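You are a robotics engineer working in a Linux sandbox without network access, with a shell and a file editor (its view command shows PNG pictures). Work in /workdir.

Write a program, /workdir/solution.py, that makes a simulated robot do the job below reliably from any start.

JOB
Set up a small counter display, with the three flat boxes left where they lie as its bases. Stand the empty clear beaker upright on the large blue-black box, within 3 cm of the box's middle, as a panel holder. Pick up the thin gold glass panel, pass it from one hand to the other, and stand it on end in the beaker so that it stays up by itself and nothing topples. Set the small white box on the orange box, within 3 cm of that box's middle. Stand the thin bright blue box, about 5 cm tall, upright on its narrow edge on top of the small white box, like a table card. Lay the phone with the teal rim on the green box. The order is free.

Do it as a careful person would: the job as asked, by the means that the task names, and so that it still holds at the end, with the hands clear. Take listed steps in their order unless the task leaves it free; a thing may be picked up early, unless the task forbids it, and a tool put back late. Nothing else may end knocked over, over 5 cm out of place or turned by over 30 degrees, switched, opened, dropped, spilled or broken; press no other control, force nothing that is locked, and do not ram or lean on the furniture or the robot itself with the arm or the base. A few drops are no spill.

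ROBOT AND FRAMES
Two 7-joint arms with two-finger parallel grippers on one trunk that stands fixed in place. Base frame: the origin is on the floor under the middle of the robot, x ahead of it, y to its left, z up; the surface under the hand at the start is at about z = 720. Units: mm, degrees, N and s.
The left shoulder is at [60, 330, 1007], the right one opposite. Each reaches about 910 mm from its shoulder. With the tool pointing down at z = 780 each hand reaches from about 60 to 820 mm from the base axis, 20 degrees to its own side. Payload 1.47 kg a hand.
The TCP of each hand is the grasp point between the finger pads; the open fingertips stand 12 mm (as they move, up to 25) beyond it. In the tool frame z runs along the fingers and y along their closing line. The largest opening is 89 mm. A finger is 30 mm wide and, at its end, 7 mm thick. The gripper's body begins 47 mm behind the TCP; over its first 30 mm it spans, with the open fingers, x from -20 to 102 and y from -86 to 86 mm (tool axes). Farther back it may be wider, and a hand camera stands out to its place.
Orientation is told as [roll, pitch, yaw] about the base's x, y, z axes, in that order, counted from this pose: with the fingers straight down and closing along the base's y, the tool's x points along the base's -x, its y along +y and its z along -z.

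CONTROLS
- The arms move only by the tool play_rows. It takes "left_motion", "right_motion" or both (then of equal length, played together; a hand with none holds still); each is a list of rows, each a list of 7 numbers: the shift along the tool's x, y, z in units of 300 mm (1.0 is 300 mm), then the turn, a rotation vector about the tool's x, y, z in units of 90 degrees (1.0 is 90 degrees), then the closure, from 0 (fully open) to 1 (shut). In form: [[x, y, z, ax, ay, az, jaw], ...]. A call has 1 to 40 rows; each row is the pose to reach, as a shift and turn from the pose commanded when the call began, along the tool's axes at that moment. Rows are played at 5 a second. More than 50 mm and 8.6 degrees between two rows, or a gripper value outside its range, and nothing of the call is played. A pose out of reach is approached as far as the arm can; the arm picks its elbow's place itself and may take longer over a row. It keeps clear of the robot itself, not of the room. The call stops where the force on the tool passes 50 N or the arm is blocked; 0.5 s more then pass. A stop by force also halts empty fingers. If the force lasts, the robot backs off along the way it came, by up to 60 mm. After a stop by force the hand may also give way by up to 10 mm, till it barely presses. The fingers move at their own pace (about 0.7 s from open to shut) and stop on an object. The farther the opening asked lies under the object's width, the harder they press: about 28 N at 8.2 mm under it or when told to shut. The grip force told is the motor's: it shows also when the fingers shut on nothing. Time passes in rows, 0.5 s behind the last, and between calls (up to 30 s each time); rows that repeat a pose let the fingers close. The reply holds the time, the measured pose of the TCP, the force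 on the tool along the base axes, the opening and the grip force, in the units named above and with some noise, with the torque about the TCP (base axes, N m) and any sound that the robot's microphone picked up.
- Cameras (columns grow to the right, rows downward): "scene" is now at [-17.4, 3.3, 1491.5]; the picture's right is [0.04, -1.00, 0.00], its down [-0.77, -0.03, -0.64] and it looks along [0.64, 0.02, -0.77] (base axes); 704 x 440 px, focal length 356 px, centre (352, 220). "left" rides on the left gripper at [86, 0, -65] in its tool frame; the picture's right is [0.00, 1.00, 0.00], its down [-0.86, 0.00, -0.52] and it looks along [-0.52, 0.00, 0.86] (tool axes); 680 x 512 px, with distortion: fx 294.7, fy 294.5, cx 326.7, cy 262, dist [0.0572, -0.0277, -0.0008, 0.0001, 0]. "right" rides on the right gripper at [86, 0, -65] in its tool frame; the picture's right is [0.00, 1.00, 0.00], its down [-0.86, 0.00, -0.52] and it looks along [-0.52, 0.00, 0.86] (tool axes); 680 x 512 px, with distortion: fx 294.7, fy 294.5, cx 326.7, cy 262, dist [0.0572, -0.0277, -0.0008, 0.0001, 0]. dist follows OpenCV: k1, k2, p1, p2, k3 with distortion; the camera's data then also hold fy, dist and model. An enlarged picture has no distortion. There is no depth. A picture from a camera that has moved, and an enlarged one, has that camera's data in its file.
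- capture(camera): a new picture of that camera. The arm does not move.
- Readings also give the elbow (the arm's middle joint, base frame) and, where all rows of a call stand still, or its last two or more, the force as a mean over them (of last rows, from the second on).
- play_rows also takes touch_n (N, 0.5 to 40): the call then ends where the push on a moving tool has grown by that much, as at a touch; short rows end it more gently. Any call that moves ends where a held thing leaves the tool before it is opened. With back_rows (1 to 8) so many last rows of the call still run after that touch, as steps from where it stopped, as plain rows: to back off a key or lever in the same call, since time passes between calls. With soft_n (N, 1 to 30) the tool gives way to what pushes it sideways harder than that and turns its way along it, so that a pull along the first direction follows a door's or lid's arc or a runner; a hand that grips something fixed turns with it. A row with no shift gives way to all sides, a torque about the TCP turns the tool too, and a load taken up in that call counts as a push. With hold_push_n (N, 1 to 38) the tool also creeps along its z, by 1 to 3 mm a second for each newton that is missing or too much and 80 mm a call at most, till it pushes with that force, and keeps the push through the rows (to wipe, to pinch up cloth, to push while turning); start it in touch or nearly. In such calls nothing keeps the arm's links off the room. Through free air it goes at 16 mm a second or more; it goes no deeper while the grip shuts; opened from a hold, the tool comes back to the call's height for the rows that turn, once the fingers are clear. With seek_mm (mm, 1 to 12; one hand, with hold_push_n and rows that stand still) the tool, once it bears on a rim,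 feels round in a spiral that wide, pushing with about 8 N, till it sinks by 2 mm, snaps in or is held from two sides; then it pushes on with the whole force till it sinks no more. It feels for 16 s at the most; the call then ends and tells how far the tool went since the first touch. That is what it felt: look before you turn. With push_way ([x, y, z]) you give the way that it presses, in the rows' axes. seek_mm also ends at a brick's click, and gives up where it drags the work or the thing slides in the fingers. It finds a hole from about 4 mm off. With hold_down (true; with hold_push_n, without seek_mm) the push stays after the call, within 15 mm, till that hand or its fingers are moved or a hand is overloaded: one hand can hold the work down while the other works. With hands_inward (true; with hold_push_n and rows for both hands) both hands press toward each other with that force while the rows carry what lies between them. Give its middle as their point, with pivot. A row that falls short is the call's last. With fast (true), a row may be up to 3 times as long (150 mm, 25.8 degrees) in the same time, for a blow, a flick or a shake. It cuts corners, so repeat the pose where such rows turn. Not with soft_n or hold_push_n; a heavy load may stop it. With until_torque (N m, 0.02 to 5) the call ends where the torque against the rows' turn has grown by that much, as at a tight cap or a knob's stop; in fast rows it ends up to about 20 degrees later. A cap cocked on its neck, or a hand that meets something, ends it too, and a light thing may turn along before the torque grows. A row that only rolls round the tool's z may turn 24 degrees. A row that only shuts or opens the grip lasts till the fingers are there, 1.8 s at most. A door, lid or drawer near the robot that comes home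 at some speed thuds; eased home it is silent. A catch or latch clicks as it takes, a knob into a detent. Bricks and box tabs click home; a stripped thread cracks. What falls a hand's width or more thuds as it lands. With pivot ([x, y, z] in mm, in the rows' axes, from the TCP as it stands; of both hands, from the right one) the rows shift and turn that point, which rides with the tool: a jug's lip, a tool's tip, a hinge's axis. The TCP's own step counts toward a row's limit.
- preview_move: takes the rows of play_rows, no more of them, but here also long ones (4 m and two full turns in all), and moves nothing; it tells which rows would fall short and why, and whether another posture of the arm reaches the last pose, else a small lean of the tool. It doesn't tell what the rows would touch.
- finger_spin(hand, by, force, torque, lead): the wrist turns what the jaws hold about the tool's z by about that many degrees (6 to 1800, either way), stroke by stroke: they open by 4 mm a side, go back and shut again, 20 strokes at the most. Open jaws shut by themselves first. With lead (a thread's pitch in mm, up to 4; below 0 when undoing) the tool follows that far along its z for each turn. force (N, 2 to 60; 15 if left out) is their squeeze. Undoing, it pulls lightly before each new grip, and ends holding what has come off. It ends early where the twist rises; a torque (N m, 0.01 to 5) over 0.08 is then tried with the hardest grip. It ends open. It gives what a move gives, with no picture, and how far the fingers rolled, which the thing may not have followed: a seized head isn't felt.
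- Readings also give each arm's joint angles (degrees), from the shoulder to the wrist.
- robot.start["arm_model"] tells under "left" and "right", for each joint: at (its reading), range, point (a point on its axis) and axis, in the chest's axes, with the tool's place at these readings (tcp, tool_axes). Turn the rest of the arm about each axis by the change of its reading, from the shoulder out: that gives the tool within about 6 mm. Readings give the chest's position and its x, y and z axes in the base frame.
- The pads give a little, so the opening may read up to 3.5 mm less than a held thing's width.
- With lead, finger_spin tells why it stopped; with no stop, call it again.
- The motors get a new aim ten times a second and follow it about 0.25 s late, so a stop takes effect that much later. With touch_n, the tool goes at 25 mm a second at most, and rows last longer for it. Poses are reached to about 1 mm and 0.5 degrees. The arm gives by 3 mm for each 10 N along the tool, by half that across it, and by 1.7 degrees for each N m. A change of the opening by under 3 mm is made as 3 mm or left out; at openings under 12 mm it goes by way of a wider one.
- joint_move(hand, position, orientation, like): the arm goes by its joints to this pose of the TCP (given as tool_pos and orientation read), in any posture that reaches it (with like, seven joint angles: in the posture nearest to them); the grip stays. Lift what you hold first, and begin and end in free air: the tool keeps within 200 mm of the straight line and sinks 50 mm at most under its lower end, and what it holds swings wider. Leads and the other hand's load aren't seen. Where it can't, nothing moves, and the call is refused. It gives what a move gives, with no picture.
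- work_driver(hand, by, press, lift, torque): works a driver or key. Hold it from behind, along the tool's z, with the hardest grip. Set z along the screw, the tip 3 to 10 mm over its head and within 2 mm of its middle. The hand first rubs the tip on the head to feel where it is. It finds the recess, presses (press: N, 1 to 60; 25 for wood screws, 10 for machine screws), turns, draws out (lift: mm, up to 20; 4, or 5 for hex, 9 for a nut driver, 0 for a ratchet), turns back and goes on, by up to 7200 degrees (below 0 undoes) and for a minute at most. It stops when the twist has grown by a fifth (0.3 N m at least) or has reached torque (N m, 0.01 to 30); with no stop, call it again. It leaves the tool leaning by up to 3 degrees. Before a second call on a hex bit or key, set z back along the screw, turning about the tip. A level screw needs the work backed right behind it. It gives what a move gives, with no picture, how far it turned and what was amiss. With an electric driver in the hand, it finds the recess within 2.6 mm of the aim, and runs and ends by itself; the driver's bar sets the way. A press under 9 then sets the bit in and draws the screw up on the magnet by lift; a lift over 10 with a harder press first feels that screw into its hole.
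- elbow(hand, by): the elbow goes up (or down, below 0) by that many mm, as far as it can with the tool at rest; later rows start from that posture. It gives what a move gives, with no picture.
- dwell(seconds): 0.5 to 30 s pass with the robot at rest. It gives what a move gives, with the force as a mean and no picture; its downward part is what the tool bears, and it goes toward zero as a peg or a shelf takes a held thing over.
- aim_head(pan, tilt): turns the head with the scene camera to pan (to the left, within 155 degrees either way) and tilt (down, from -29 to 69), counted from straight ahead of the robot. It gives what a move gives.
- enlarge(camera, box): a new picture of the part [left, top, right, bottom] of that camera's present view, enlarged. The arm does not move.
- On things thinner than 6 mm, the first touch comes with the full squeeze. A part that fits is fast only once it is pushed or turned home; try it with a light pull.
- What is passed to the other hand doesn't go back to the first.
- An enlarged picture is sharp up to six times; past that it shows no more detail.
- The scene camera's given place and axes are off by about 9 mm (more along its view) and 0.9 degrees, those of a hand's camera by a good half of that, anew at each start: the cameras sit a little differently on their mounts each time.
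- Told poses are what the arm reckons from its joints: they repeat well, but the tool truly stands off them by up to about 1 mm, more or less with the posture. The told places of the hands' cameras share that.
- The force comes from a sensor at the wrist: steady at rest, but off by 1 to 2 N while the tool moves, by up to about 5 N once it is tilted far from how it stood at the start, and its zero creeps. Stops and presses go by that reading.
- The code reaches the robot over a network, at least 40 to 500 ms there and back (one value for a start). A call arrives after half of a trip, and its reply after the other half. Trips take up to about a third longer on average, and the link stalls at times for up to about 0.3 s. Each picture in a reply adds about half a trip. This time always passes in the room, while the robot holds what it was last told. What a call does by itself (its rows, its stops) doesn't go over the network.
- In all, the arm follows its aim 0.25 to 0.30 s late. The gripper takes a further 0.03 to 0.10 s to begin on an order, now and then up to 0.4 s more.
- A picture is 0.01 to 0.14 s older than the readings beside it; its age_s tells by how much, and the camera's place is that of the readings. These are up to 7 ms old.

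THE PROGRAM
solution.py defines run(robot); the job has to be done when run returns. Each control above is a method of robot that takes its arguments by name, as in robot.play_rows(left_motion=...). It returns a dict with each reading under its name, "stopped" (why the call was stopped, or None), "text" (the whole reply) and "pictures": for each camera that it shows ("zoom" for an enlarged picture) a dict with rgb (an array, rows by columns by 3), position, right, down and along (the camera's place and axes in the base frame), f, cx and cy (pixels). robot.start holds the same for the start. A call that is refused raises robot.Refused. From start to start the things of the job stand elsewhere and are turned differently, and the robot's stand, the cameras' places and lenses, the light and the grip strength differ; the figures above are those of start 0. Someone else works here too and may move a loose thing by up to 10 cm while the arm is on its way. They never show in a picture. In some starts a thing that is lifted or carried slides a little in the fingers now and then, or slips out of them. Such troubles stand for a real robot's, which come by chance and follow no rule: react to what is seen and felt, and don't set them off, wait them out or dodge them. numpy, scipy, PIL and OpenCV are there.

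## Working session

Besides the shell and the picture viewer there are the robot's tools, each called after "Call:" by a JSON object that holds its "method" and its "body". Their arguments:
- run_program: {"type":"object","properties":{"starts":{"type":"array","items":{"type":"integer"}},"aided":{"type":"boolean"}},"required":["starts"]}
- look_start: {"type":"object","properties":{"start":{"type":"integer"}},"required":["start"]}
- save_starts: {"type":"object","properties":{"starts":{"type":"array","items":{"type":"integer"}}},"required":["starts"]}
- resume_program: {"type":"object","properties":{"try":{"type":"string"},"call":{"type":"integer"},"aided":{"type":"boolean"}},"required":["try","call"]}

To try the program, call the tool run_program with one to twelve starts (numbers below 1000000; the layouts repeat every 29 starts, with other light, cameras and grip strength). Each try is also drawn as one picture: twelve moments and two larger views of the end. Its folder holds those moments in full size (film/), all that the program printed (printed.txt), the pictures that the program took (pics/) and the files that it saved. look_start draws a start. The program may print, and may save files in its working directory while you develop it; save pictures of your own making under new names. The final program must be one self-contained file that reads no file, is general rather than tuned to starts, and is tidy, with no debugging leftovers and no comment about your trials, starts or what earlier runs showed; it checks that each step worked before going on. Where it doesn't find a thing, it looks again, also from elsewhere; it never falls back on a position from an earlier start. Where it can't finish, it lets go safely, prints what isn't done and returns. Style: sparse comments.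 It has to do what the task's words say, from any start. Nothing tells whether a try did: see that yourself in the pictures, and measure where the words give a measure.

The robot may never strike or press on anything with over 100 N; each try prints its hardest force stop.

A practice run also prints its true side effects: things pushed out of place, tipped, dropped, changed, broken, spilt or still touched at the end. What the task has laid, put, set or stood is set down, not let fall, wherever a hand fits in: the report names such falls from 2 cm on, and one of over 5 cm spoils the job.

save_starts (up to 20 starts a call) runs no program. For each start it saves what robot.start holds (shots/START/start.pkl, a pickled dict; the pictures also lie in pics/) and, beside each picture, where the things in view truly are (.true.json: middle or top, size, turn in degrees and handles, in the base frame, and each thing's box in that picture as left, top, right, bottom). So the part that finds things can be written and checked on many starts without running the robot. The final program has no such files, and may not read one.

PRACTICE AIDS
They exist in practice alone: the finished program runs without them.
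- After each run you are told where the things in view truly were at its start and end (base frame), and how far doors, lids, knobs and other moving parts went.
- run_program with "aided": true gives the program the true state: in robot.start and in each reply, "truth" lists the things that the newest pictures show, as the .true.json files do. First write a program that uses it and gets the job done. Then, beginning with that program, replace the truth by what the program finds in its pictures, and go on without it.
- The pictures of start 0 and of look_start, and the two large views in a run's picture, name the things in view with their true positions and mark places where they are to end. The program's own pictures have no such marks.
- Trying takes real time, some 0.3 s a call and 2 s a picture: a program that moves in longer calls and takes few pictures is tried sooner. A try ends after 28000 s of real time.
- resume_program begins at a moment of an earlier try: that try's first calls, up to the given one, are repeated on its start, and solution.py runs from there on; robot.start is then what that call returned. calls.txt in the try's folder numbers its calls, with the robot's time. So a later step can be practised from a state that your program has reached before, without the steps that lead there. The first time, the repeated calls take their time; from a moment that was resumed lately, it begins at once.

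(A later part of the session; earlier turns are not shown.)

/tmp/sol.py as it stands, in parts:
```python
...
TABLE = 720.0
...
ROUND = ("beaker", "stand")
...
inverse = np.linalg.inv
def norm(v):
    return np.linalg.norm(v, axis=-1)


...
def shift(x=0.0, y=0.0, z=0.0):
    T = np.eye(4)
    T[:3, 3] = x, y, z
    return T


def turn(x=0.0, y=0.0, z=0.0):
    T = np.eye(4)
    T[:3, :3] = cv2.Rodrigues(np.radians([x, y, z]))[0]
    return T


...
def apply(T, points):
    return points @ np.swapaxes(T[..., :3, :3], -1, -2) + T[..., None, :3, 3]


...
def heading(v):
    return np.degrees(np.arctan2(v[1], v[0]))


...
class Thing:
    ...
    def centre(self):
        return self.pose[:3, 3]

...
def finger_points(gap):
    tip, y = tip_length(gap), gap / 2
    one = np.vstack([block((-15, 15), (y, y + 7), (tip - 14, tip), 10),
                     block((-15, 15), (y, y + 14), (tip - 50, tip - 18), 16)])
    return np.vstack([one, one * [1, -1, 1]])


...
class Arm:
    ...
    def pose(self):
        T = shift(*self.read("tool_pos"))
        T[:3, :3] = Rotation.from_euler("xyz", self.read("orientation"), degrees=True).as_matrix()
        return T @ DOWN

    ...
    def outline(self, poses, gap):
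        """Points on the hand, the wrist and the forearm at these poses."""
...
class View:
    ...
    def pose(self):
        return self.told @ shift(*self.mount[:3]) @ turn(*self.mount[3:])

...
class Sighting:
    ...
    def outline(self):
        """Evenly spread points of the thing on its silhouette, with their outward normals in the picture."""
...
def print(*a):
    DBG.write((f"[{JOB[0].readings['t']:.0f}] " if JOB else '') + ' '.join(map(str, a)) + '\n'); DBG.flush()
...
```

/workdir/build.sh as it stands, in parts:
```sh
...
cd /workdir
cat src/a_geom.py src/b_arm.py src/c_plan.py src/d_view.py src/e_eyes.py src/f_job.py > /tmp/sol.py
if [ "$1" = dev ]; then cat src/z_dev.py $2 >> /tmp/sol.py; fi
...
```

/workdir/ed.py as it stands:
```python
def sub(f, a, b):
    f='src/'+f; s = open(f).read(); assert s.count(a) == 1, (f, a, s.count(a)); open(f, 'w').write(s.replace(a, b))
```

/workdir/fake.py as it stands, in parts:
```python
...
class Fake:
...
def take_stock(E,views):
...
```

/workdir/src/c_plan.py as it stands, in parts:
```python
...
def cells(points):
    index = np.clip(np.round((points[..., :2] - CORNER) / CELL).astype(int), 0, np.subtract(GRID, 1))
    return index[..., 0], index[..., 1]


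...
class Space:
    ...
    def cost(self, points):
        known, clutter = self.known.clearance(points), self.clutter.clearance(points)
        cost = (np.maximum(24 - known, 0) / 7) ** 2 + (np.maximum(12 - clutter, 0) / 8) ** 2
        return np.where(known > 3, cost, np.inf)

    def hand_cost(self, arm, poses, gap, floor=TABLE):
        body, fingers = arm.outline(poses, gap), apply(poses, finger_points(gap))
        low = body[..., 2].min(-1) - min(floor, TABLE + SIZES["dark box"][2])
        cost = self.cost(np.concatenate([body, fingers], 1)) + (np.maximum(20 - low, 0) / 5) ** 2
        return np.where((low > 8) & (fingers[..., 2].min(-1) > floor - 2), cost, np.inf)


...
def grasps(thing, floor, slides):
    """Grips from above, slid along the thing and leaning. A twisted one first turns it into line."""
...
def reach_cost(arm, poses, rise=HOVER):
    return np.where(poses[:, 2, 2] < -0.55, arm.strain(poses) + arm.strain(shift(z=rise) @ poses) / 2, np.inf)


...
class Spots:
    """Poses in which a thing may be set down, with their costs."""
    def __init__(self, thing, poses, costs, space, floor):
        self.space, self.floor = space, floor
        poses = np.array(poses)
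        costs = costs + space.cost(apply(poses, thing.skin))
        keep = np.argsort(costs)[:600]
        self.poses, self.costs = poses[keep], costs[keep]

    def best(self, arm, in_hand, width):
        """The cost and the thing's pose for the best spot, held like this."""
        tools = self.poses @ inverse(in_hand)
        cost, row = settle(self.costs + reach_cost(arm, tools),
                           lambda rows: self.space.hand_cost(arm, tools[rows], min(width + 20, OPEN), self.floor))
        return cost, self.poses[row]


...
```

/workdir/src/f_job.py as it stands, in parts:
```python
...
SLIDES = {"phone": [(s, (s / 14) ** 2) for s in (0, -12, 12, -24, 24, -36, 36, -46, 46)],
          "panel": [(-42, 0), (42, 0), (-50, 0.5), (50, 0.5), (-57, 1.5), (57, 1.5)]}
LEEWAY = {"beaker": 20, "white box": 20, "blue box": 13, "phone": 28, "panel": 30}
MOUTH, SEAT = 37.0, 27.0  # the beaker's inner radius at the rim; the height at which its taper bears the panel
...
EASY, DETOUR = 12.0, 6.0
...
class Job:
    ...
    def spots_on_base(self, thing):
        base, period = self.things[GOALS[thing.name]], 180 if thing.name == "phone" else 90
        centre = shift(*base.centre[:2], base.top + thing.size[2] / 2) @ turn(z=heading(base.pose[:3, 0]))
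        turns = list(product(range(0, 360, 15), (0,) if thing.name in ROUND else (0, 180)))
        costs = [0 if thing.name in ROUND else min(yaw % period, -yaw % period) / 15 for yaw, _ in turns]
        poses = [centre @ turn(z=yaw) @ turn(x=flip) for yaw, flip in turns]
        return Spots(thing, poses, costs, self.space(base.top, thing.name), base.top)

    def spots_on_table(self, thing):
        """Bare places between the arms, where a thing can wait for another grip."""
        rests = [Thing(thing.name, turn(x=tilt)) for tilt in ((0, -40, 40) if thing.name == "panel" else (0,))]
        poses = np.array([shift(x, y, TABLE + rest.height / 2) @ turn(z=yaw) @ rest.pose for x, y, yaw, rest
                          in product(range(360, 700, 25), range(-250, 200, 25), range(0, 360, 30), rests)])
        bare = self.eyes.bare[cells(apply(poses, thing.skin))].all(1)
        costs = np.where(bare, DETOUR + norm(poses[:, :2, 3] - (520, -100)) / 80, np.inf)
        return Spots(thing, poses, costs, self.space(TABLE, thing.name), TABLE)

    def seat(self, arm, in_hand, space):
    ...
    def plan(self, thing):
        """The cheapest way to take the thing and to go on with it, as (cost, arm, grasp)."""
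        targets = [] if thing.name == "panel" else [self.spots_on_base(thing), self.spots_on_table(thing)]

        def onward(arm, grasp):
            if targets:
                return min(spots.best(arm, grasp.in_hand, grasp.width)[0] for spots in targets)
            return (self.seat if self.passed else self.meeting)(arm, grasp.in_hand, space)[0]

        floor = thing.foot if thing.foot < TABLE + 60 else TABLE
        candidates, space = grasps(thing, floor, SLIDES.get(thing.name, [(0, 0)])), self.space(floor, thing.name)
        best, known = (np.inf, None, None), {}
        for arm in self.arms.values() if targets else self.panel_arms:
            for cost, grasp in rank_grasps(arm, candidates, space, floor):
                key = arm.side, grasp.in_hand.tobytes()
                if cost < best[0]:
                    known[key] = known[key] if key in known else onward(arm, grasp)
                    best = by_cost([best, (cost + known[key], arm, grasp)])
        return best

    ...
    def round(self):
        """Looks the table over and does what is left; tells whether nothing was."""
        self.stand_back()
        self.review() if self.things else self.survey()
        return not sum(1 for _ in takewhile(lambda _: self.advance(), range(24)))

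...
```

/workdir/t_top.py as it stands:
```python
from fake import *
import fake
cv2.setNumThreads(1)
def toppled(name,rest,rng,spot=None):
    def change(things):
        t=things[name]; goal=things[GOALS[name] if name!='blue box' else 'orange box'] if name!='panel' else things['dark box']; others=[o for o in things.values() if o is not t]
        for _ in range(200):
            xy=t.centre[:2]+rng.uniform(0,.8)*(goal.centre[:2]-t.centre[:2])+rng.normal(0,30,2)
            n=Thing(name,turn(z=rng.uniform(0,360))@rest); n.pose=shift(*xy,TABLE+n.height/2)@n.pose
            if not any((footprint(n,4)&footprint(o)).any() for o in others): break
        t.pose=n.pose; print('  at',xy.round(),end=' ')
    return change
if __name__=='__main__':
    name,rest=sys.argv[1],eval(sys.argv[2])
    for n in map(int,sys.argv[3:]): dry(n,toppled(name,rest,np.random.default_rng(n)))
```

```bash
cd /workdir && export OMP_NUM_THREADS=1 OPENBLAS_NUM_THREADS=1 && cat > t_dbg.py <<'EOF'
from t_top import *
import fake
name,rest=sys.argv[1],eval(sys.argv[2]); n=int(sys.argv[3])
f=Fake(n); f.floor=None; f.change=toppled(name,rest,np.random.default_rng(n)); job=f.job=Job(f); job.costs={}; fake.OUT=[]
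job.eyes.take_stock([])
if name=='blue box':
    w=job.things['white box']; o=job.things['orange box']; w.pose=shift(*o.centre[:2],o.top+13)@turn(z=heading(o.pose[:3,0]))
t=job.things[name]; print(t.pose.round(2))
c=grasps(t,TABLE,SLIDES.get(name,[(0,0)])); print(len(c))
space=job.space(TABLE,name); sp=job.spots_on_base(t)
for arm in job.arms.values():
    for g in c:
        lean=np.degrees(np.arccos(-g.pose[2,2]))
        if lean>36 and abs(g.cost-(lean/22)**2)<0.01:
            P=g.pose[None]; body=arm.outline(P,g.opening); fing=apply(P,finger_points(g.opening))
            tools=sp.poses@inverse(g.in_hand)
            print(arm.side,g.width,round(lean),'reach',reach_cost(arm,P).round(1),'hand',space.hand_cost(arm,P,g.opening).round(1),'low',(body[...,2].min()-TABLE).round(),(fing[...,2].min()-TABLE).round(1),'camup',g.pose[2,0].round(2),'spots reach',np.isfinite(reach_cost(arm,tools)).sum(),'best',sp.best(arm,g.in_hand,g.width)[0])
EOF
python3 t_dbg.py "blue box" "turn(y=90)" 3
```

```text
  at [531. 343.] [[-0.0000e+00  4.9000e-01 -8.7000e-01  5.3071e+02]
 [-0.0000e+00 -8.7000e-01 -4.9000e-01  3.4312e+02]
 [-1.0000e+00  0.0000e+00  0.0000e+00  7.2750e+02]
 [ 0.0000e+00  0.0000e+00  0.0000e+00  1.0000e+00]]
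220
left 62.0 38 reach [inf] hand [0.1] low 44.0 7.5 camup 0.62 spots reach 16 best inf
left 62.0 38 reach [0.] hand [inf] low -1.0 7.5 camup -0.62 spots reach 9 best 1.482022032115489
left 62.0 46 reach [inf] hand [6.4] low 36.0 6.7 camup 0.72 spots reach 15 best inf
left 62.0 46 reach [0.] hand [inf] low -16.0 6.7 camup -0.72 spots reach 9 best 1.9906755490661632
left 62.0 38 reach [inf] hand [0.] low 44.0 7.5 camup 0.62 spots reach 16 best inf
left 62.0 38 reach [inf] hand [inf] low -1.0 7.5 camup -0.62 spots reach 9 best 1.4820220321154836
left 62.0 46 reach [inf] hand [4.4] low 36.0 6.7 camup 0.72 spots reach 15 best inf
left 62.0 46 reach [inf] hand [inf] low -16.0 6.7 camup -0.72 spots reach 9 best 1.9906755490661614
left 50.0 38 reach [0.5] hand [inf] low 46.0 7.8 camup 0.62 spots reach 0 best inf
left 50.0 38 reach [0.] hand [inf] low 1.0 7.8 camup -0.62 spots reach 0 best inf
left 50.0 46 reach [0.9] hand [inf] low 38.0 7.0 camup 0.72 spots reach 0 best inf
left 50.0 46 reach [0.] hand [inf] low -15.0 7.0 camup -0.72 spots reach 0 best inf
left 50.0 38 reach [1.3] hand [inf] low 46.0 7.8 camup 0.62 spots reach 0 best inf
left 50.0 38 reach [0.2] hand [inf] low 1.0 7.8 camup -0.62 spots reach 0 best inf
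left 50.0 46 reach [1.5] hand [inf] low 38.0 7.0 camup 0.72 spots reach 0 best inf
left 50.0 46 reach [0.] hand [inf] low -15.0 7.0 camup -0.72 spots reach 0 best inf
right 62.0 38 reach [3.8] hand [0.1] low 44.0 7.5 camup 0.62 spots reach 8 best inf
right 62.0 38 reach [inf] hand [inf] low -1.0 7.5 camup -0.62 spots reach 8 best 1.0
right 62.0 46 reach [3.2] hand [6.4] low 36.0 6.7 camup 0.72 spots reach 8 best inf
right 62.0 46 reach [inf] hand [inf] low -16.0 6.7 camup -0.72 spots reach 8 best 1.0
right 62.0 38 reach [inf] hand [0.] low 44.0 7.5 camup 0.62 spots reach 8 best inf
right 62.0 38 reach [3.8] hand [inf] low -1.0 7.5 camup -0.62 spots reach 8 best 1.0
right 62.0 46 reach [inf] hand [4.4] low 36.0 6.7 camup 0.72 spots reach 8 best inf
right 62.0 46 reach [3.2] hand [inf] low -16.0 6.7 camup -0.72 spots reach 8 best 1.0
right 50.0 38 reach [inf] hand [inf] low 46.0 7.8 camup 0.62 spots reach 0 best inf
right 50.0 38 reach [inf] hand [inf] low 1.0 7.8 camup -0.62 spots reach 0 best inf
right 50.0 46 reach [inf] hand [inf] low 38.0 7.0 camup 0.72 spots reach 0 best inf
right 50.0 46 reach [inf] hand [inf] low -15.0 7.0 camup -0.72 spots reach 0 best inf
right 50.0 38 reach [inf] hand [inf] low 46.0 7.8 camup 0.62 spots reach 0 best inf
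right 50.0 38 reach [inf] hand [inf] low 1.0 7.8 camup -0.62 spots reach 0 best inf
right 50.0 46 reach [inf] hand [inf] low 38.0 7.0 camup 0.72 spots reach 0 best inf
right 50.0 46 reach [inf] hand [inf] low -15.0 7.0 camup -0.72 spots reach 0 best inf
```

```bash
cd /workdir && for r in runs/01[3456]_*; do if grep -q "slipped" $r/dbg.txt 2>/dev/null; then echo "== $r"; grep -B4 -A0 "slipped" $r/dbg.txt | cut -c1-200; fi; done; ls runs | tr '\n' ' '
```

```text
== runs/015_start19
[284]  > set_down (call 126 pic 30) phone right
[284]     SOUND heard: thud
[289]     !! left [360.2, 499.5, 1049.9] [-0.1, -0.2, -90.0] gap 88.7 grip 0.1 F [0.2, 0.4, 0.3] span 396 J [-20, -26, -8, 128, -3, 78, 64] stopped in row 21 (right hand): the held thing left the tool
[289]     !! right [628.9, -248.4, 930.7] [-0.3, 0.2, -95.2] gap 60.9 grip 0.0 F [-0.1, 0.4, -0.1] span 528 J [2, 22, 7, 94, -3, 64, -75] stopped in row 21 (right hand): the held thing left the tool; 
[289] Setback: the phone slipped out of the right hand
== runs/015_start24
[273]  > set_down (call 126 pic 33) phone left
[273]     SOUND heard: thud
[276]     !! left [686.1, 39.1, 873.3] [1.0, 34.0, -138.8] gap 62.4 grip 0.0 F [1.6, -0.9, -0.7] span 571 J [41, 43, -11, 78, -32, 53, 93] stopped in row 9 (left hand): the held thing left the tool; t
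[276]     !! right [360.2, -500.5, 1050.0] [0.0, -0.4, 90.4] gap 88.8 grip 0.1 F [-0.5, 0.1, -0.1] span 397 J [-26, -26, -3, 128, -1, 78, 61] stopped in row 9 (left hand): the held thing left the tool
[276] Setback: the phone slipped out of the left hand
== runs/015_start5
[133]   < set_opening right 62 gap 70.8 grip 26.8 F [-0.4, -0.4, 1.2] 
[135]  > set_down (call 61 pic 15) phone right
[143]     !! left [360.8, 499.5, 1051.4] [0.0, 0.1, -90.1] gap 88.8 grip 0.1 F [-0.1, 1.2, 0.5] span 397 J [-29, -26, 0, 128, 0, 78, 61] stopped in row 36 (right hand): the held thing left the tool; t
[143]     !! right [487.2, -319.0, 804.5] [0.1, -20.0, -150.9] gap 60.8 grip 0.1 F [-0.5, 0.6, -0.1] span 435 J [5, 19, 0, 119, -9, 60, -18] stopped in row 36 (right hand): the held thing left the too
[143] Setback: the phone slipped out of the right hand
== runs/016_start140
[170]   < set_opening left 6 gap 14.8 grip 17.1 F [-0.3, 0.0, -0.1] 
[172]  > set_down (call 75 pic 19) blue box left
[174]     !! left [461.4, 315.0, 842.6] [0.0, -10.1, -155.5] gap 5.3 grip 0.1 F [-0.4, 0.0, 0.4] span 377 J [13, 5, -13, 132, 7, 52, 20] stopped in row 7 (left hand): the held thing left the tool; the
[174]     !! right [359.8, -499.6, 1051.2] [0.3, 0.3, 90.0] gap 88.7 grip 0.0 F [0.4, 0.1, 0.0] span 397 J [-46, -27, 14, 128, 6, 78, 55] stopped in row 7 (left hand): the held thing left the tool; th
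[174] Setback: the blue box slipped out of the left hand
== runs/016_start142
[120]   < feel True right [643.3, 70.7, 734.6] [0.0, -9.9, 86.7] gap 88.4 grip 0.2 F [1.0, 0.1, 0.2] span 608 J [35, 61, -4, 64, 15, 50, 117] stopped in row 7 (right hand): the force on the tool chang
[124]   < set_opening right 62 gap 72.9 grip 26.8 F [0.2, 0.0, 0.2] 
[126]     !! left [359.9, 498.7, 1050.0] [-0.1, 0.0, -89.9] gap 88.8 grip 0.1 F [-0.3, -0.2, 0.2] span 395 J [-29, -26, 0, 128, 0, 78, 61] stopped in row 5 (right hand): the held thing left the tool; 
[126]     !! right [642.5, 70.2, 791.2] [0.0, -10.4, 86.7] gap 62.4 grip 0.1 F [-0.1, -0.3, -0.3] span 605 J [35, 55, -4, 65, 15, 55, 118] stopped in row 5 (right hand): the held thing left the tool; 
[126] Setback: the phone slipped out of the right hand
--
[266]   < set_opening left 6 gap 14.9 grip 21.1 F [-0.2, -0.3, -0.4] 
[268]  > set_down (call 132 pic 36) blue box left
[269]     !! left [630.4, 313.0, 821.9] [0.0, -9.2, 169.7] gap 6.3 grip 0.0 F [-0.5, -0.4, -0.3] span 539 J [-22, 39, 30, 90, -22, 66, 5] stopped in row 4 (left hand): the held thing left the tool; th
[269]     !! right [359.9, -499.0, 1049.9] [-0.2, 0.2, 89.9] gap 88.8 grip 0.1 F [0.5, 0.1, -0.3] span 394 J [-30, -26, 0, 129, 0, 78, 61] stopped in row 4 (left hand): the held thing left the tool; t
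[269] Setback: the blue box slipped out of the left hand
003_start0 004_start0 005_start0 006_start0 007_start0 008_start0 009_start0 010_start0 011_start0 012_start17 012_start3 012_start38 012_start6 012_start7 012_start8 013_start3 014_start0 014_start1 014_start11 014_start13 014_start15 014_start17 014_start18 014_start24 014_start28 014_start4 014_start7 014_start8 015_start10 015_start12 015_start14 015_start16 015_start19 015_start2 015_start20 015_start21 015_start24 015_start5 015_start7 015_start9 016_start10 016_start116 016_start119 016_start122 016_start124 016_start138 016_start139 016_start140 016_start141 016_start142 016_start143 016_start144 
```

```bash
cd /workdir && export OMP_NUM_THREADS=1 OPENBLAS_NUM_THREADS=1 && cp -r src src_017 && python3 - <<'EOF'
from ed import sub
sub('f_job.py','''          "panel": [(-42, 0), (42, 0), (-50, 0.5), (50, 0.5), (-57, 1.5), (57, 1.5)]}''',
'''          "panel": [(-42, 0), (42, 0), (-50, 0.5), (50, 0.5), (-57, 1.5), (57, 1.5)]}
TOPPLED_SLIDES = {"blue box": (0, -12, 12), "white box": (0, -6, 6), "beaker": (0, -30, 30, -45, 45)}''')
sub('f_job.py','''        """Bare places between the arms, where a thing can wait for another grip."""
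        rests = [Thing(thing.name, turn(x=tilt)) for tilt in ((0, -40, 40) if thing.name == "panel" else (0,))]
        poses = np.array([shift(x, y, TABLE + rest.height / 2) @ turn(z=yaw) @ rest.pose for x, y, yaw, rest
                          in product(range(360, 700, 25), range(-250, 200, 25), range(0, 360, 30), rests)])
        bare = self.eyes.bare[cells(apply(poses, thing.skin))].all(1)
        costs = np.where(bare, DETOUR + norm(poses[:, :2, 3] - (520, -100)) / 80, np.inf)
        return Spots(thing, poses, costs, self.space(TABLE, thing.name), TABLE)
''','''        """Bare places between the arms, where a thing can wait for another grip; a toppled one may lie across there."""
        tilts = (0, -40, 40) if thing.name == "panel" else (0,) if thing.name in ROUND else (0, 180)
        rests = [(turn(z=yaw) @ turn(x=tilt), DETOUR) for yaw, tilt in product(range(0, 360, 30), tilts)]
        if thing.name in TOPPLED_SLIDES and not thing.upright:
            rests += [(turn(x=tilt) @ turn(z=roll), 3 * DETOUR) for tilt, roll in product((-90, 90), range(0, 360, 90))]
        places = np.array([shift(x, y, TABLE) for x, y in product(range(360, 700, 25), range(-250, 200, 25))])
        poses = np.vstack([places @ shift(z=Thing(thing.name, rest).height / 2) @ rest for rest, _ in rests])
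        costs = np.repeat([cost for _, cost in rests], len(places)) + norm(poses[:, :2, 3] - (520, -100)) / 80
        bare = self.eyes.bare[cells(apply(poses, thing.skin))].all(1)
        return Spots(thing, poses[bare], costs[bare], self.space(TABLE, thing.name), TABLE)
''')
sub('f_job.py','''        candidates, space = grasps(thing, floor, SLIDES.get(thing.name, [(0, 0)])), self.space(floor, thing.name)
''','''        slides = SLIDES.get(thing.name) or [(slide, 0) for slide in ((0,) if thing.upright else TOPPLED_SLIDES[thing.name])]
        candidates, space = grasps(thing, floor, slides), self.space(floor, thing.name)
''')
sub('c_plan.py','''        costs = costs + space.cost(apply(poses, thing.skin))
        keep = np.argsort(costs)[:600]
        self.poses, self.costs = poses[keep], costs[keep]
''','''        self.poses, self.costs = poses, costs + space.cost(apply(poses, thing.skin))
''')
EOF
grep -n "class Spots" -A18 src/c_plan.py; (timeout 550 python3 t_top.py "blue box" "turn(y=90)" 3 4 5 > o1.txt 2>&1 &  timeout 550 python3 t_top.py "white box" "turn(y=90)" 3 4 5 > o2.txt 2>&1; wait); cat o1.txt o2.txt
```

```text
144:class Spots:
145-    """Poses in which a thing may be set down, with their costs."""
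146-
147-    def __init__(self, thing, poses, costs, space, floor):
148-        self.space, self.floor = space, floor
149-        poses = np.array(poses)
150-        self.poses, self.costs = poses, costs + space.cost(apply(poses, thing.skin))
151-
152-    def best(self, arm, in_hand, width):
153-        """The cost and the thing's pose for the best spot, held like this."""
154-        tools = self.poses @ inverse(in_hand)
155-        cost, row = settle(self.costs + reach_cost(arm, tools),
156-                           lambda rows: self.space.hand_cost(arm, tools[rows], min(width + 20, OPEN), self.floor))
157-        return cost, self.poses[row]
158-
159-
160-# Poses in which the right hand may offer the panel, its free end toward the left hand.
161-OFFERS = np.array([shift(x, y, z) @ turn(z=yaw) @ turn(x=rise) for x, y, z, yaw, rise in
162-                   product((420, 480, 540), range(-150, 151, 75), (880, 930, 980, 1030), (-20, 0, 20), (0, 15, 30, 45))])
  at [531. 343.] Not done: the blue box is not in its place at the white box.
3 | beake l 0.0 (0.0)  | phone l 4.0 (2.6)  | white l 0.5 (0.2)  [blue  15] | panel r 2.8 (0.2)  [blue  19] | blue  l 18.6 (0.2)  [blue  19] | blue  l 18.6 (0.2)  [blue  19] | blue  l 18.6 (0.2)  [blue  19] | blue  l 18.6 (0.2)  [blue  19] | blue  l 18.6 (0.2)  [blue  19] | blue  l 18.6 (0.2)  [blue  19] | blue  l 18.6 (0.2)  [blue  19] | blue  l 18.6 (0.2)  [blue  19] | blue  l 18.6 (0.2)  [blue  19] | blue  l 18.6 (0.2)  [blue  19] | blue  l 18.6 (0.2)  [blue  19] | blue  l 18.6 (0.2)  [blue  19] | blue  l 18.6 (0.2)  [blue  19] | blue  l 18.6 (0.2)  [blue  19] | blue  l 18.6 (0.2)  [blue  19] | blue  l 18.6 (0.2)  [blue  19] | blue  l 18.6 (0.2)  [blue  19] | blue  l 18.6 (0.2)  [blue  19] | blue  l 18.6 (0.2)  [blue  19] | blue  l 18.6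 (0.2)  [blue  19] | blue  l 18.6 (0.2)  [blue  19] | blue  l 18.6 (0.2)  [blue  19] | blue  l 18.6 (0.2)  [blue  19] | blue  l 18.6 (0.2)  [blue  19] | blue  l 18.6 (0.2)  [blue  19] | blue  l 18.6 (0.2)  [blue  19] | blue  l 18.6 (0.2)  [blue  19] | blue  l 18.6 (0.2)  [blue  19] | blue  l 18.6 (0.2)  [blue  19] | blue  l 18.6 (0.2)  [blue  19] | blue  l 18.6 (0.2)  [blue  19] | blue  l 18.6 (0.2)  [blue  19] | blue  l 18.6 (0.2)  [blue  19] | blue  l 18.6 (0.2)  [blue  19] | blue  l 18.6 (0.2)  [blue  19] | blue  l 18.6 (0.2)  [blue  19] | blue  l 18.6 (0.2)  [blue  19] | blue  l 18.6 (0.2)  [blue  19] | blue  l 18.6 (0.2)  [blue  19] | blue  l 18.6 (0.2)  [blue  19] | blue  l 18.6 (0.2)  [blue  19] | blue  l 18.6 (0.2)  [blue  19] | blue  l 18.6 (0.2)  [blue  19] | blue  l 18.6 (0.2)  [blue  19] | blue  l 18.6 (0.2)  [blue  19] | blue  l 18.6 (0.2)  [blue  19] | blue  l 18.6 (0.2)  [blue  19] | blue  l 18.6 (0.2)  [blue  19] | blue  l 18.6 (0.2)  [blue  19] | blue  l 18.6 (0.2)  [blue  19] | blue  l 18.6 (0.2)  [blue  19] | blue  l 18.6 (0.2)  [blue  19] | blue  l 18.6 (0.2)  [blue  19] | blue  l 18.6 (0.2)  [blue  19] | blue  l 18.6 (0.2)  [blue  19] | blue  l 18.6 (0.2)  [blue  19] | blue  l 18.6 (0.2)  [blue  19] | blue  l 18.6 (0.2)  [blue  19] | blue  l 18.6 (0.2)  [blue  19] | blue  l 18.6 (0.2)  [blue  19] | blue  l 18.6 (0.2)  [blue  19] | blue  l 18.6 (0.2)  [blue  19] | blue  l 18.6 (0.2)  [blue  19] | blue  l 18.6 (0.2)  [blue  19] | blue  l 18.6 (0.2)  [blue  19] | blue  l 18.6 (0.2)  [blue  19] | blue  l 18.6 (0.2)  [blue  19] | blue  l 18.6 (0.2)  [blue  19] | blue  l 18.6 (0.2)  [blue  19] | blue  l 18.6 (0.2)  [blue  19] | blue  l 18.6 (0.2)  [blue  19] | blue  l 18.6 (0.2)  [blue  19] | blue  l 18.6 (0.2)  [blue  19] | blue  l 18.6 (0.2)  [blue  19]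 | blue  l 18.6 (0.2)  [blue  19] | blue  l 18.6 (0.2)  [blue  19] | blue  l 18.6 (0.2)  [blue  19] | blue  l 18.6 (0.2)  [blue  19] | blue  l 18.6 (0.2)  [blue  19] | blue  l 18.6 (0.2)  [blue  19] | blue  l 18.6 (0.2)  [blue  19] | blue  l 18.6 (0.2)  [blue  19] | blue  l 18.6 (0.2)  [blue  19] | blue  l 18.6 (0.2)  [blue  19] | blue  l 18.6 (0.2)  [blue  19] | blue  l 18.6 (0.2)  [blue  19] | blue  l 18.6 (0.2)  [blue  19] | blue  l 18.6 (0.2)  [blue  19] | blue  l 18.6 (0.2)  [blue  19] | blue  l 18.6 (0.2)  [blue  19] | blue  l 18.6 (0.2)  [blue  19] | blue  l 18.6 (0.2)  [blue  19] | blue  l 18.6 (0.2)  [blue  19] | blue  l 18.6 (0.2)  [blue  19] | blue  l 18.6 (0.2)  [blue  19] | blue  l 18.6 (0.2)  [blue  19] | blue  l 18.6 (0.2)  [blue  19] | blue  l 18.6 (0.2)  [blue  19] | blue  l 18.6 (0.2)  [blue  19] | blue  l 18.6 (0.2)  [blue  19] | blue  l 18.6 (0.2)  [blue  19] | blue  l 18.6 (0.2)  [blue  19] | blue  l 18.6 (0.2)  [blue  19] | blue  l 18.6 (0.2)  [blue  19] | blue  l 18.6 (0.2)  [blue  19] | blue  l 18.6 (0.2)  [blue  19] | blue  l 18.6 (0.2)  [blue  19] | blue  l 18.6 (0.2)  [blue  19] | blue  l 18.6 (0.2)  [blue  19] | blue  l 18.6 (0.2)  [blue  19] | blue  l 18.6 (0.2)  [blue  19] | blue  l 18.6 (0.2)  [blue  19] | blue  l 18.6 (0.2)  [blue  19] | blue  l 18.6 (0.2)  [blue  19] | blue  l 18.6 (0.2)  [blue  19] | blue  l 18.6 (0.2)  t 2806 cpu 159
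  at [643. 303.] Not done: the phone is not in its place at the green box.
Not done: the blue box is not in its place at the white box.
4 | beake l 0.0 (0.0)  [phone 33] | white l 0.2 (0.2)  [phone 33] [blue  19] | panel r 5.6 (0.8)  [phone 14] [blue  19] | blue  l 18.7 (0.0)  [phone 15] [blue  19] | blue  l 18.6 (0.0)  [phone 15] [blue  19] | blue  l 18.6 (0.0)  [phone 15] [blue  19] | blue  l 18.6 (0.0)  [phone 15] [blue  19] | blue  l 18.6 (0.0)  [phone 15] [blue  19] | blue  l 18.6 (0.0)  [phone 15] [blue  19] | blue  l 18.6 (0.0)  [phone 15] [blue  19] | blue  l 18.6 (0.0)  [phone 15] [blue  19] | blue  l 18.6 (0.0)  [phone 15] [blue  19] | blue  l 18.6 (0.0)  [phone 15] [blue  19] | blue  l 18.6 (0.0)  [phone 15] [blue  19] | blue  l 18.6 (0.0)  [phone 15] [blue  19] | blue  l 18.6 (0.0)  [phone 15] [blue  19] | blue  l 18.6 (0.0)  [phone 15] [blue  19] | blue  l 18.6 (0.0)  [phone 15] [blue  19] | blue  l 18.6 (0.0)  [phone 15] [blue  19] | blue  l 18.6 (0.0)  [phone 15] [blue  19] | blue  l 18.6 (0.0)  [phone 15] [blue  19] | blue  l 18.6 (0.0)  [phone 15] [blue  19] | blue  l 18.6 (0.0)  [phone 15] [blue  19] | blue  l 18.6 (0.0)  [phone 15] [blue  19] | blue  l 18.6 (0.0)  [phone 15] [blue  19] | blue  l 18.6 (0.0)  [phone 15] [blue  19] | blue  l 18.6 (0.0)  [phone 15] [blue  19] | blue  l 18.6 (0.0)  [phone 15] [blue  19] | blue  l 18.6 (0.0)  [phone 15] [blue  19] | blue  l 18.6 (0.0)  [phone 15] [blue  19] | blue  l 18.6 (0.0)  [phone 15] [blue  19] | blue  l 18.6 (0.0)  [phone 15] [blue  19] | blue  l 18.6 (0.0)  [phone 15] [blue  19] | blue  l 18.6 (0.0)  [phone 15] [blue  19] | blue  l 18.6 (0.0)  [phone 15] [blue  19] | blue  l 18.6 (0.0)  [phone 15] [blue  19] | blue  l 18.6 (0.0)  [phone 15] [blue  19] | blue  l 18.6 (0.0)  [phone 15] [blue  19] | blue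  l 18.6 (0.0)  [phone 15] [blue  19] | blue  l 18.6 (0.0)  [phone 15] [blue  19] | blue  l 18.6 (0.0)  [phone 15] [blue  19] | blue  l 18.6 (0.0)  [phone 15] [blue  19] | blue  l 18.6 (0.0)  [phone 15] [blue  19] | blue  l 18.6 (0.0)  [phone 15] [blue  19] | blue  l 18.6 (0.0)  [phone 15] [blue  19] | blue  l 18.6 (0.0)  [phone 15] [blue  19] | blue  l 18.6 (0.0)  [phone 15] [blue  19] | blue  l 18.6 (0.0)  [phone 15] [blue  19] | blue  l 18.6 (0.0)  [phone 15] [blue  19] | blue  l 18.6 (0.0)  [phone 15] [blue  19] | blue  l 18.6 (0.0)  [phone 15] [blue  19] | blue  l 18.6 (0.0)  [phone 15] [blue  19] | blue  l 18.6 (0.0)  [phone 15] [blue  19] | blue  l 18.6 (0.0)  [phone 15] [blue  19] | blue  l 18.6 (0.0)  [phone 15] [blue  19] | blue  l 18.6 (0.0)  [phone 15] [blue  19] | blue  l 18.6 (0.0)  [phone 15] [blue  19] | blue  l 18.6 (0.0)  [phone 15] [blue  19] | blue  l 18.6 (0.0)  [phone 15] [blue  19] | blue  l 18.6 (0.0)  [phone 15] [blue  19] | blue  l 18.6 (0.0)  [phone 15] [blue  19] | blue  l 18.6 (0.0)  [phone 15] [blue  19] | blue  l 18.6 (0.0)  [phone 15] [blue  19] | blue  l 18.6 (0.0)  [phone 15] [blue  19] | blue  l 18.6 (0.0)  [phone 15] [blue  19] | blue  l 18.6 (0.0)  [phone 15] [blue  19] | blue  l 18.6 (0.0)  [phone 15] [blue  19] | blue  l 18.6 (0.0)  [phone 15] [blue  19] | blue  l 18.6 (0.0)  [phone 15] [blue  19] | blue  l 18.6 (0.0)  [phone 15] [blue  19] | blue  l 18.6 (0.0)  [phone 15] [blue  19] | blue  l 18.6 (0.0)  [phone 15] [blue  19] | blue  l 18.6 (0.0)  [phone 15] [blue  19] | blue  l 18.6 (0.0)  [phone 15] [blue  19] | blue  l 18.6 (0.0)  [phone 15] [blue  19] | blue  l 18.6 (0.0)  [phone 15] [blue  19] | blue  l 18.6 (0.0)  [phone 15] [blue  19] | blue  l 18.6 (0.0)  [phone 15] [blue  19] | blue  l 18.6 (0.0)  [phone 15] [blue  19] | blue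  l 18.6 (0.0)  [phone 15] [blue  19] | blue  l 18.6 (0.0)  [phone 15] [blue  19] | blue  l 18.6 (0.0)  [phone 15] [blue  19] | blue  l 18.6 (0.0)  [phone 15] [blue  19] | blue  l 18.6 (0.0)  [phone 15] [blue  19] | blue  l 18.6 (0.0)  [phone 15] [blue  19] | blue  l 18.6 (0.0)  [phone 15] [blue  19] | blue  l 18.6 (0.0)  [phone 15] [blue  19] | blue  l 18.6 (0.0)  [phone 15] [blue  19] | blue  l 18.6 (0.0)  [phone 15] [blue  19] | blue  l 18.6 (0.0)  [phone 15] [blue  19] | blue  l 18.6 (0.0)  [phone 15] [blue  19] | blue  l 18.6 (0.0)  [phone 15] [blue  19] | blue  l 18.6 (0.0)  [phone 15] [blue  19] | blue  l 18.6 (0.0)  [phone 15] [blue  19] | blue  l 18.6 (0.0)  [phone 15] [blue  19] | blue  l 18.6 (0.0)  [phone 15] [blue  19] | blue  l 18.6 (0.0)  [phone 15] [blue  19] | blue  l 18.6 (0.0)  [phone 15] [blue  19] | blue  l 18.6 (0.0)  [phone 15] [blue  19] | blue  l 18.6 (0.0)  [phone 15] [blue  19] | blue  l 18.6 (0.0)  [phone 15] [blue  19] | blue  l 18.6 (0.0)  [phone 15] [blue  19] | blue  l 18.6 (0.0)  [phone 15] [blue  19] | blue  l 18.6 (0.0)  [phone 15] [blue  19] | blue  l 18.6 (0.0)  [phone 15] [blue  19] | blue  l 18.6 (0.0)  [phone 15] [blue  19] | blue  l 18.6 (0.0)  [phone 15] [blue  19] | blue  l 18.6 (0.0)  [phone 15] [blue  19] | blue  l 18.6 (0.0)  [phone 15] [blue  19] | blue  l 18.6 (0.0)  [phone 15] [blue  19] | blue  l 18.6 (0.0)  [phone 15] [blue  19] | blue  l 18.6 (0.0)  [phone 15] [blue  19] | blue  l 18.6 (0.0)  [phone 15] [blue  19] | blue  l 18.6 (0.0)  [phone 15] [blue  19] | blue  l 18.6 (0.0)  [phone 15] [blue  19] | blue  l 18.6 (0.0)  [phone 15] [blue  19] | blue  l 18.6 (0.0)  [phone 15] [blue  19] | blue  l 18.6 (0.0)  [phone 15] [blue  19] | blue  l 18.6 (0.0)  [phone 15] [blue  19] | blue  l 18.6 (0.0)  t 2813 cpu 244
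  at [698. 354.] 5 | beake r 0.0 (0.0)  | phone r 1.4 (0.8)  | white l 0.9 (0.2)  [blue  19] [panel 14] | panel r 13.5 (5.8)  [blue  19] | blue  l 18.5 (0.0)  | blue  r 7.4 (4.4)  t 272 cpu 7
  at [485. 251.]   !! limit right [525.  23. 869.] 394.43288946098124 76.34597869880356 11.771716897473036
  !! limit right [519.  48. 869.] 399.82477742102657 79.5807633284221 6.856340786183096
  !! limit right [516.  61. 869.] 403.5746378329075 80.73126610055951 5.5214441506033705
  !! limit right [516.  62. 869.] 404.20208289836415 76.41964454272977 5.418529274756931
  !! limit right [515.  63. 869.] 404.76663541669507 72.00155423949137 5.290913239114799
  !! limit right [515.  64. 869.] 405.2658900025865 67.48739517026219 5.133905928026999
  !! limit right [515.  65. 869.] 405.6985611740679 62.9061511454882 4.94045579526024
  !! limit right [514.  66. 869.] 406.06450614207637 58.325044435631284 4.699994907328205
  !! limit right [514.  67. 869.] 406.3647272751354 53.89475219092867 4.397113425304904
  !! limit right [514.  68. 869.] 406.601354180203 49.96360045690846 4.010973695067283
  !! limit right [513.  69. 869.] 406.7776057292108 47.39554143417559 3.519672169806283
  !! limit right [513.  70. 869.] 406.8977327480835 48.50466348267209 2.927307041431785
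  !! limit right [513.  71. 869.] 406.9669424673464 59.01965582926334 2.3812745689713295
  !! limit right [513.  72. 869.] 406.99130620551796 81.42656765087547 2.4220863209909878
  !! limit right [512.  74. 869.] 407.8921758267859 96.81087672484763 4.267737491384257
  !! limit right [511.  76. 869.] 408.77713890697487 94.72381024402323 5.069613806165006
  !! limit right [510.  78. 869.] 409.54583958637414 91.84015073267973 5.333154430881888
  !! limit right [510.  80. 869.] 410.2004755425249 89.0306296072695 5.4521755266287695
  !! limit right [509.  82. 869.] 410.7452620003704 86.31736453872507 5.5433290653856275
  !! limit right [507.  89. 869.] 413.28603079020826 87.3505378675689 6.073385453076082
  !! limit right [499. 109. 869.] 421.3598862586888 89.17968410787432 9.124379816807206
3 | beake l 0.0 (0.0)  | phone l 4.0 (2.6)  [white 19] | panel r 2.8 (0.2)  [white 19] | white l 18.6 (0.2)  | white r 9.6 (3.0)  | blue  l 0.8 (0.0)  t 278 cpu 11
  at [640. 235.] 4 | beake l 0.0 (0.0)  [phone 33] | white r 11.5 (4.3)  [phone 33] | blue  l 0.2 (0.2)  [phone 33] | panel r 5.6 (0.8)  [phone 14] | phone l 14.4 (0.9) -> [560, -150, 724] | phone r 0.2 (0.2)  t 270 cpu 9
  at [649. 266.] Not done: the white box is not in its place at the orange box.
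Not done: the blue box is not in its place at the white box.
5 | beake r 0.0 (0.0)  | phone r 1.6 (1.6)  [white 18] [panel 14] | panel r 13.5 (5.8)  [white 18] | white l 18.3 (0.0)  [white 18] | white l 18.3 (0.0)  [white 18] | white l 18.3 (0.0)  [white 18] | white l 18.3 (0.0)  [white 18] | white l 18.3 (0.0)  [white 18] | white l 18.3 (0.0)  [white 18] | white l 18.3 (0.0)  [white 18] | white l 18.3 (0.0)  [white 18] | white l 18.3 (0.0)  [white 18] | white l 18.3 (0.0)  [white 18] | white l 18.3 (0.0)  [white 18] | white l 18.3 (0.0)  [white 18] | white l 18.3 (0.0)  [white 18] | white l 18.3 (0.0)  [white 18] | white l 18.3 (0.0)  [white 18] | white l 18.3 (0.0)  [white 18] | white l 18.3 (0.0)  [white 18] | white l 18.3 (0.0)  [white 18] | white l 18.3 (0.0)  [white 18] | white l 18.3 (0.0)  [white 18] | white l 18.3 (0.0)  [white 18] | white l 18.3 (0.0)  [white 18] | white l 18.3 (0.0)  [white 18] | white l 18.3 (0.0)  [white 18] | white l 18.3 (0.0)  [white 18] | white l 18.3 (0.0)  [white 18] | white l 18.3 (0.0)  [white 18] | white l 18.3 (0.0)  [white 18] | white l 18.3 (0.0)  [white 18] | white l 18.3 (0.0)  [white 18] | white l 18.3 (0.0)  [white 18] | white l 18.3 (0.0)  [white 18] | white l 18.3 (0.0)  [white 18] | white l 18.3 (0.0)  [white 18] | white l 18.3 (0.0)  [white 18] | white l 18.3 (0.0)  [white 18] | white l 18.3 (0.0)  [white 18] | white l 18.3 (0.0)  [white 18] | white l 18.3 (0.0)  [white 18] | white l 18.3 (0.0)  [white 18] | white l 18.3 (0.0)  [white 18] | white l 18.3 (0.0)  [white 18] | white l 18.3 (0.0)  [white 18] | white l 18.3 (0.0)  [white 18] | white l 18.3 (0.0)  [white 18] | white l 18.3 (0.0)  [white 18] | white l 18.3 (0.0)  [white 18] | white l 18.3 (0.0)  [white 18] | white l 18.3 (0.0)  [white 18] | white l 18.3 (0.0)  [white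 18] | white l 18.3 (0.0)  [white 18] | white l 18.3 (0.0)  [white 18] | white l 18.3 (0.0)  [white 18] | white l 18.3 (0.0)  [white 18] | white l 18.3 (0.0)  [white 18] | white l 18.3 (0.0)  [white 18] | white l 18.3 (0.0)  [white 18] | white l 18.3 (0.0)  [white 18] | white l 18.3 (0.0)  [white 18] | white l 18.3 (0.0)  [white 18] | white l 18.3 (0.0)  [white 18] | white l 18.3 (0.0)  [white 18] | white l 18.3 (0.0)  [white 18] | white l 18.3 (0.0)  [white 18] | white l 18.3 (0.0)  [white 18] | white l 18.3 (0.0)  [white 18] | white l 18.3 (0.0)  [white 18] | white l 18.3 (0.0)  [white 18] | white l 18.3 (0.0)  [white 18] | white l 18.3 (0.0)  [white 18] | white l 18.3 (0.0)  [white 18] | white l 18.3 (0.0)  [white 18] | white l 18.3 (0.0)  [white 18] | white l 18.3 (0.0)  [white 18] | white l 18.3 (0.0)  [white 18] | white l 18.3 (0.0)  [white 18] | white l 18.3 (0.0)  [white 18] | white l 18.3 (0.0)  [white 18] | white l 18.3 (0.0)  [white 18] | white l 18.3 (0.0)  [white 18] | white l 18.3 (0.0)  [white 18] | white l 18.3 (0.0)  [white 18] | white l 18.3 (0.0)  [white 18] | white l 18.3 (0.0)  [white 18] | white l 18.3 (0.0)  [white 18] | white l 18.3 (0.0)  [white 18] | white l 18.3 (0.0)  [white 18] | white l 18.3 (0.0)  [white 18] | white l 18.3 (0.0)  [white 18] | white l 18.3 (0.0)  [white 18] | white l 18.3 (0.0)  [white 18] | white l 18.3 (0.0)  [white 18] | white l 18.3 (0.0)  [white 18] | white l 18.3 (0.0)  [white 18] | white l 18.3 (0.0)  [white 18] | white l 18.3 (0.0)  [white 18] | white l 18.3 (0.0)  [white 18] | white l 18.3 (0.0)  [white 18] | white l 18.3 (0.0)  [white 18] | white l 18.3 (0.0)  [white 18] | white l 18.3 (0.0)  [white 18] | white l 18.3 (0.0)  [white 18] | white l 18.3 (0.0)  [white 18] | white l 18.3 (0.0)  [white 18] | white l 18.3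 (0.0)  [white 18] | white l 18.3 (0.0)  [white 18] | white l 18.3 (0.0)  [white 18] | white l 18.3 (0.0)  [white 18] | white l 18.3 (0.0)  [white 18] | white l 18.3 (0.0)  [white 18] | white l 18.3 (0.0)  [white 18] | white l 18.3 (0.0)  [white 18] | white l 18.3 (0.0)  [white 18] | white l 18.3 (0.0)  [white 18] | white l 18.3 (0.0)  [white 18] | white l 18.3 (0.0)  [white 18] | white l 18.3 (0.0)  t 2311 cpu 178
```

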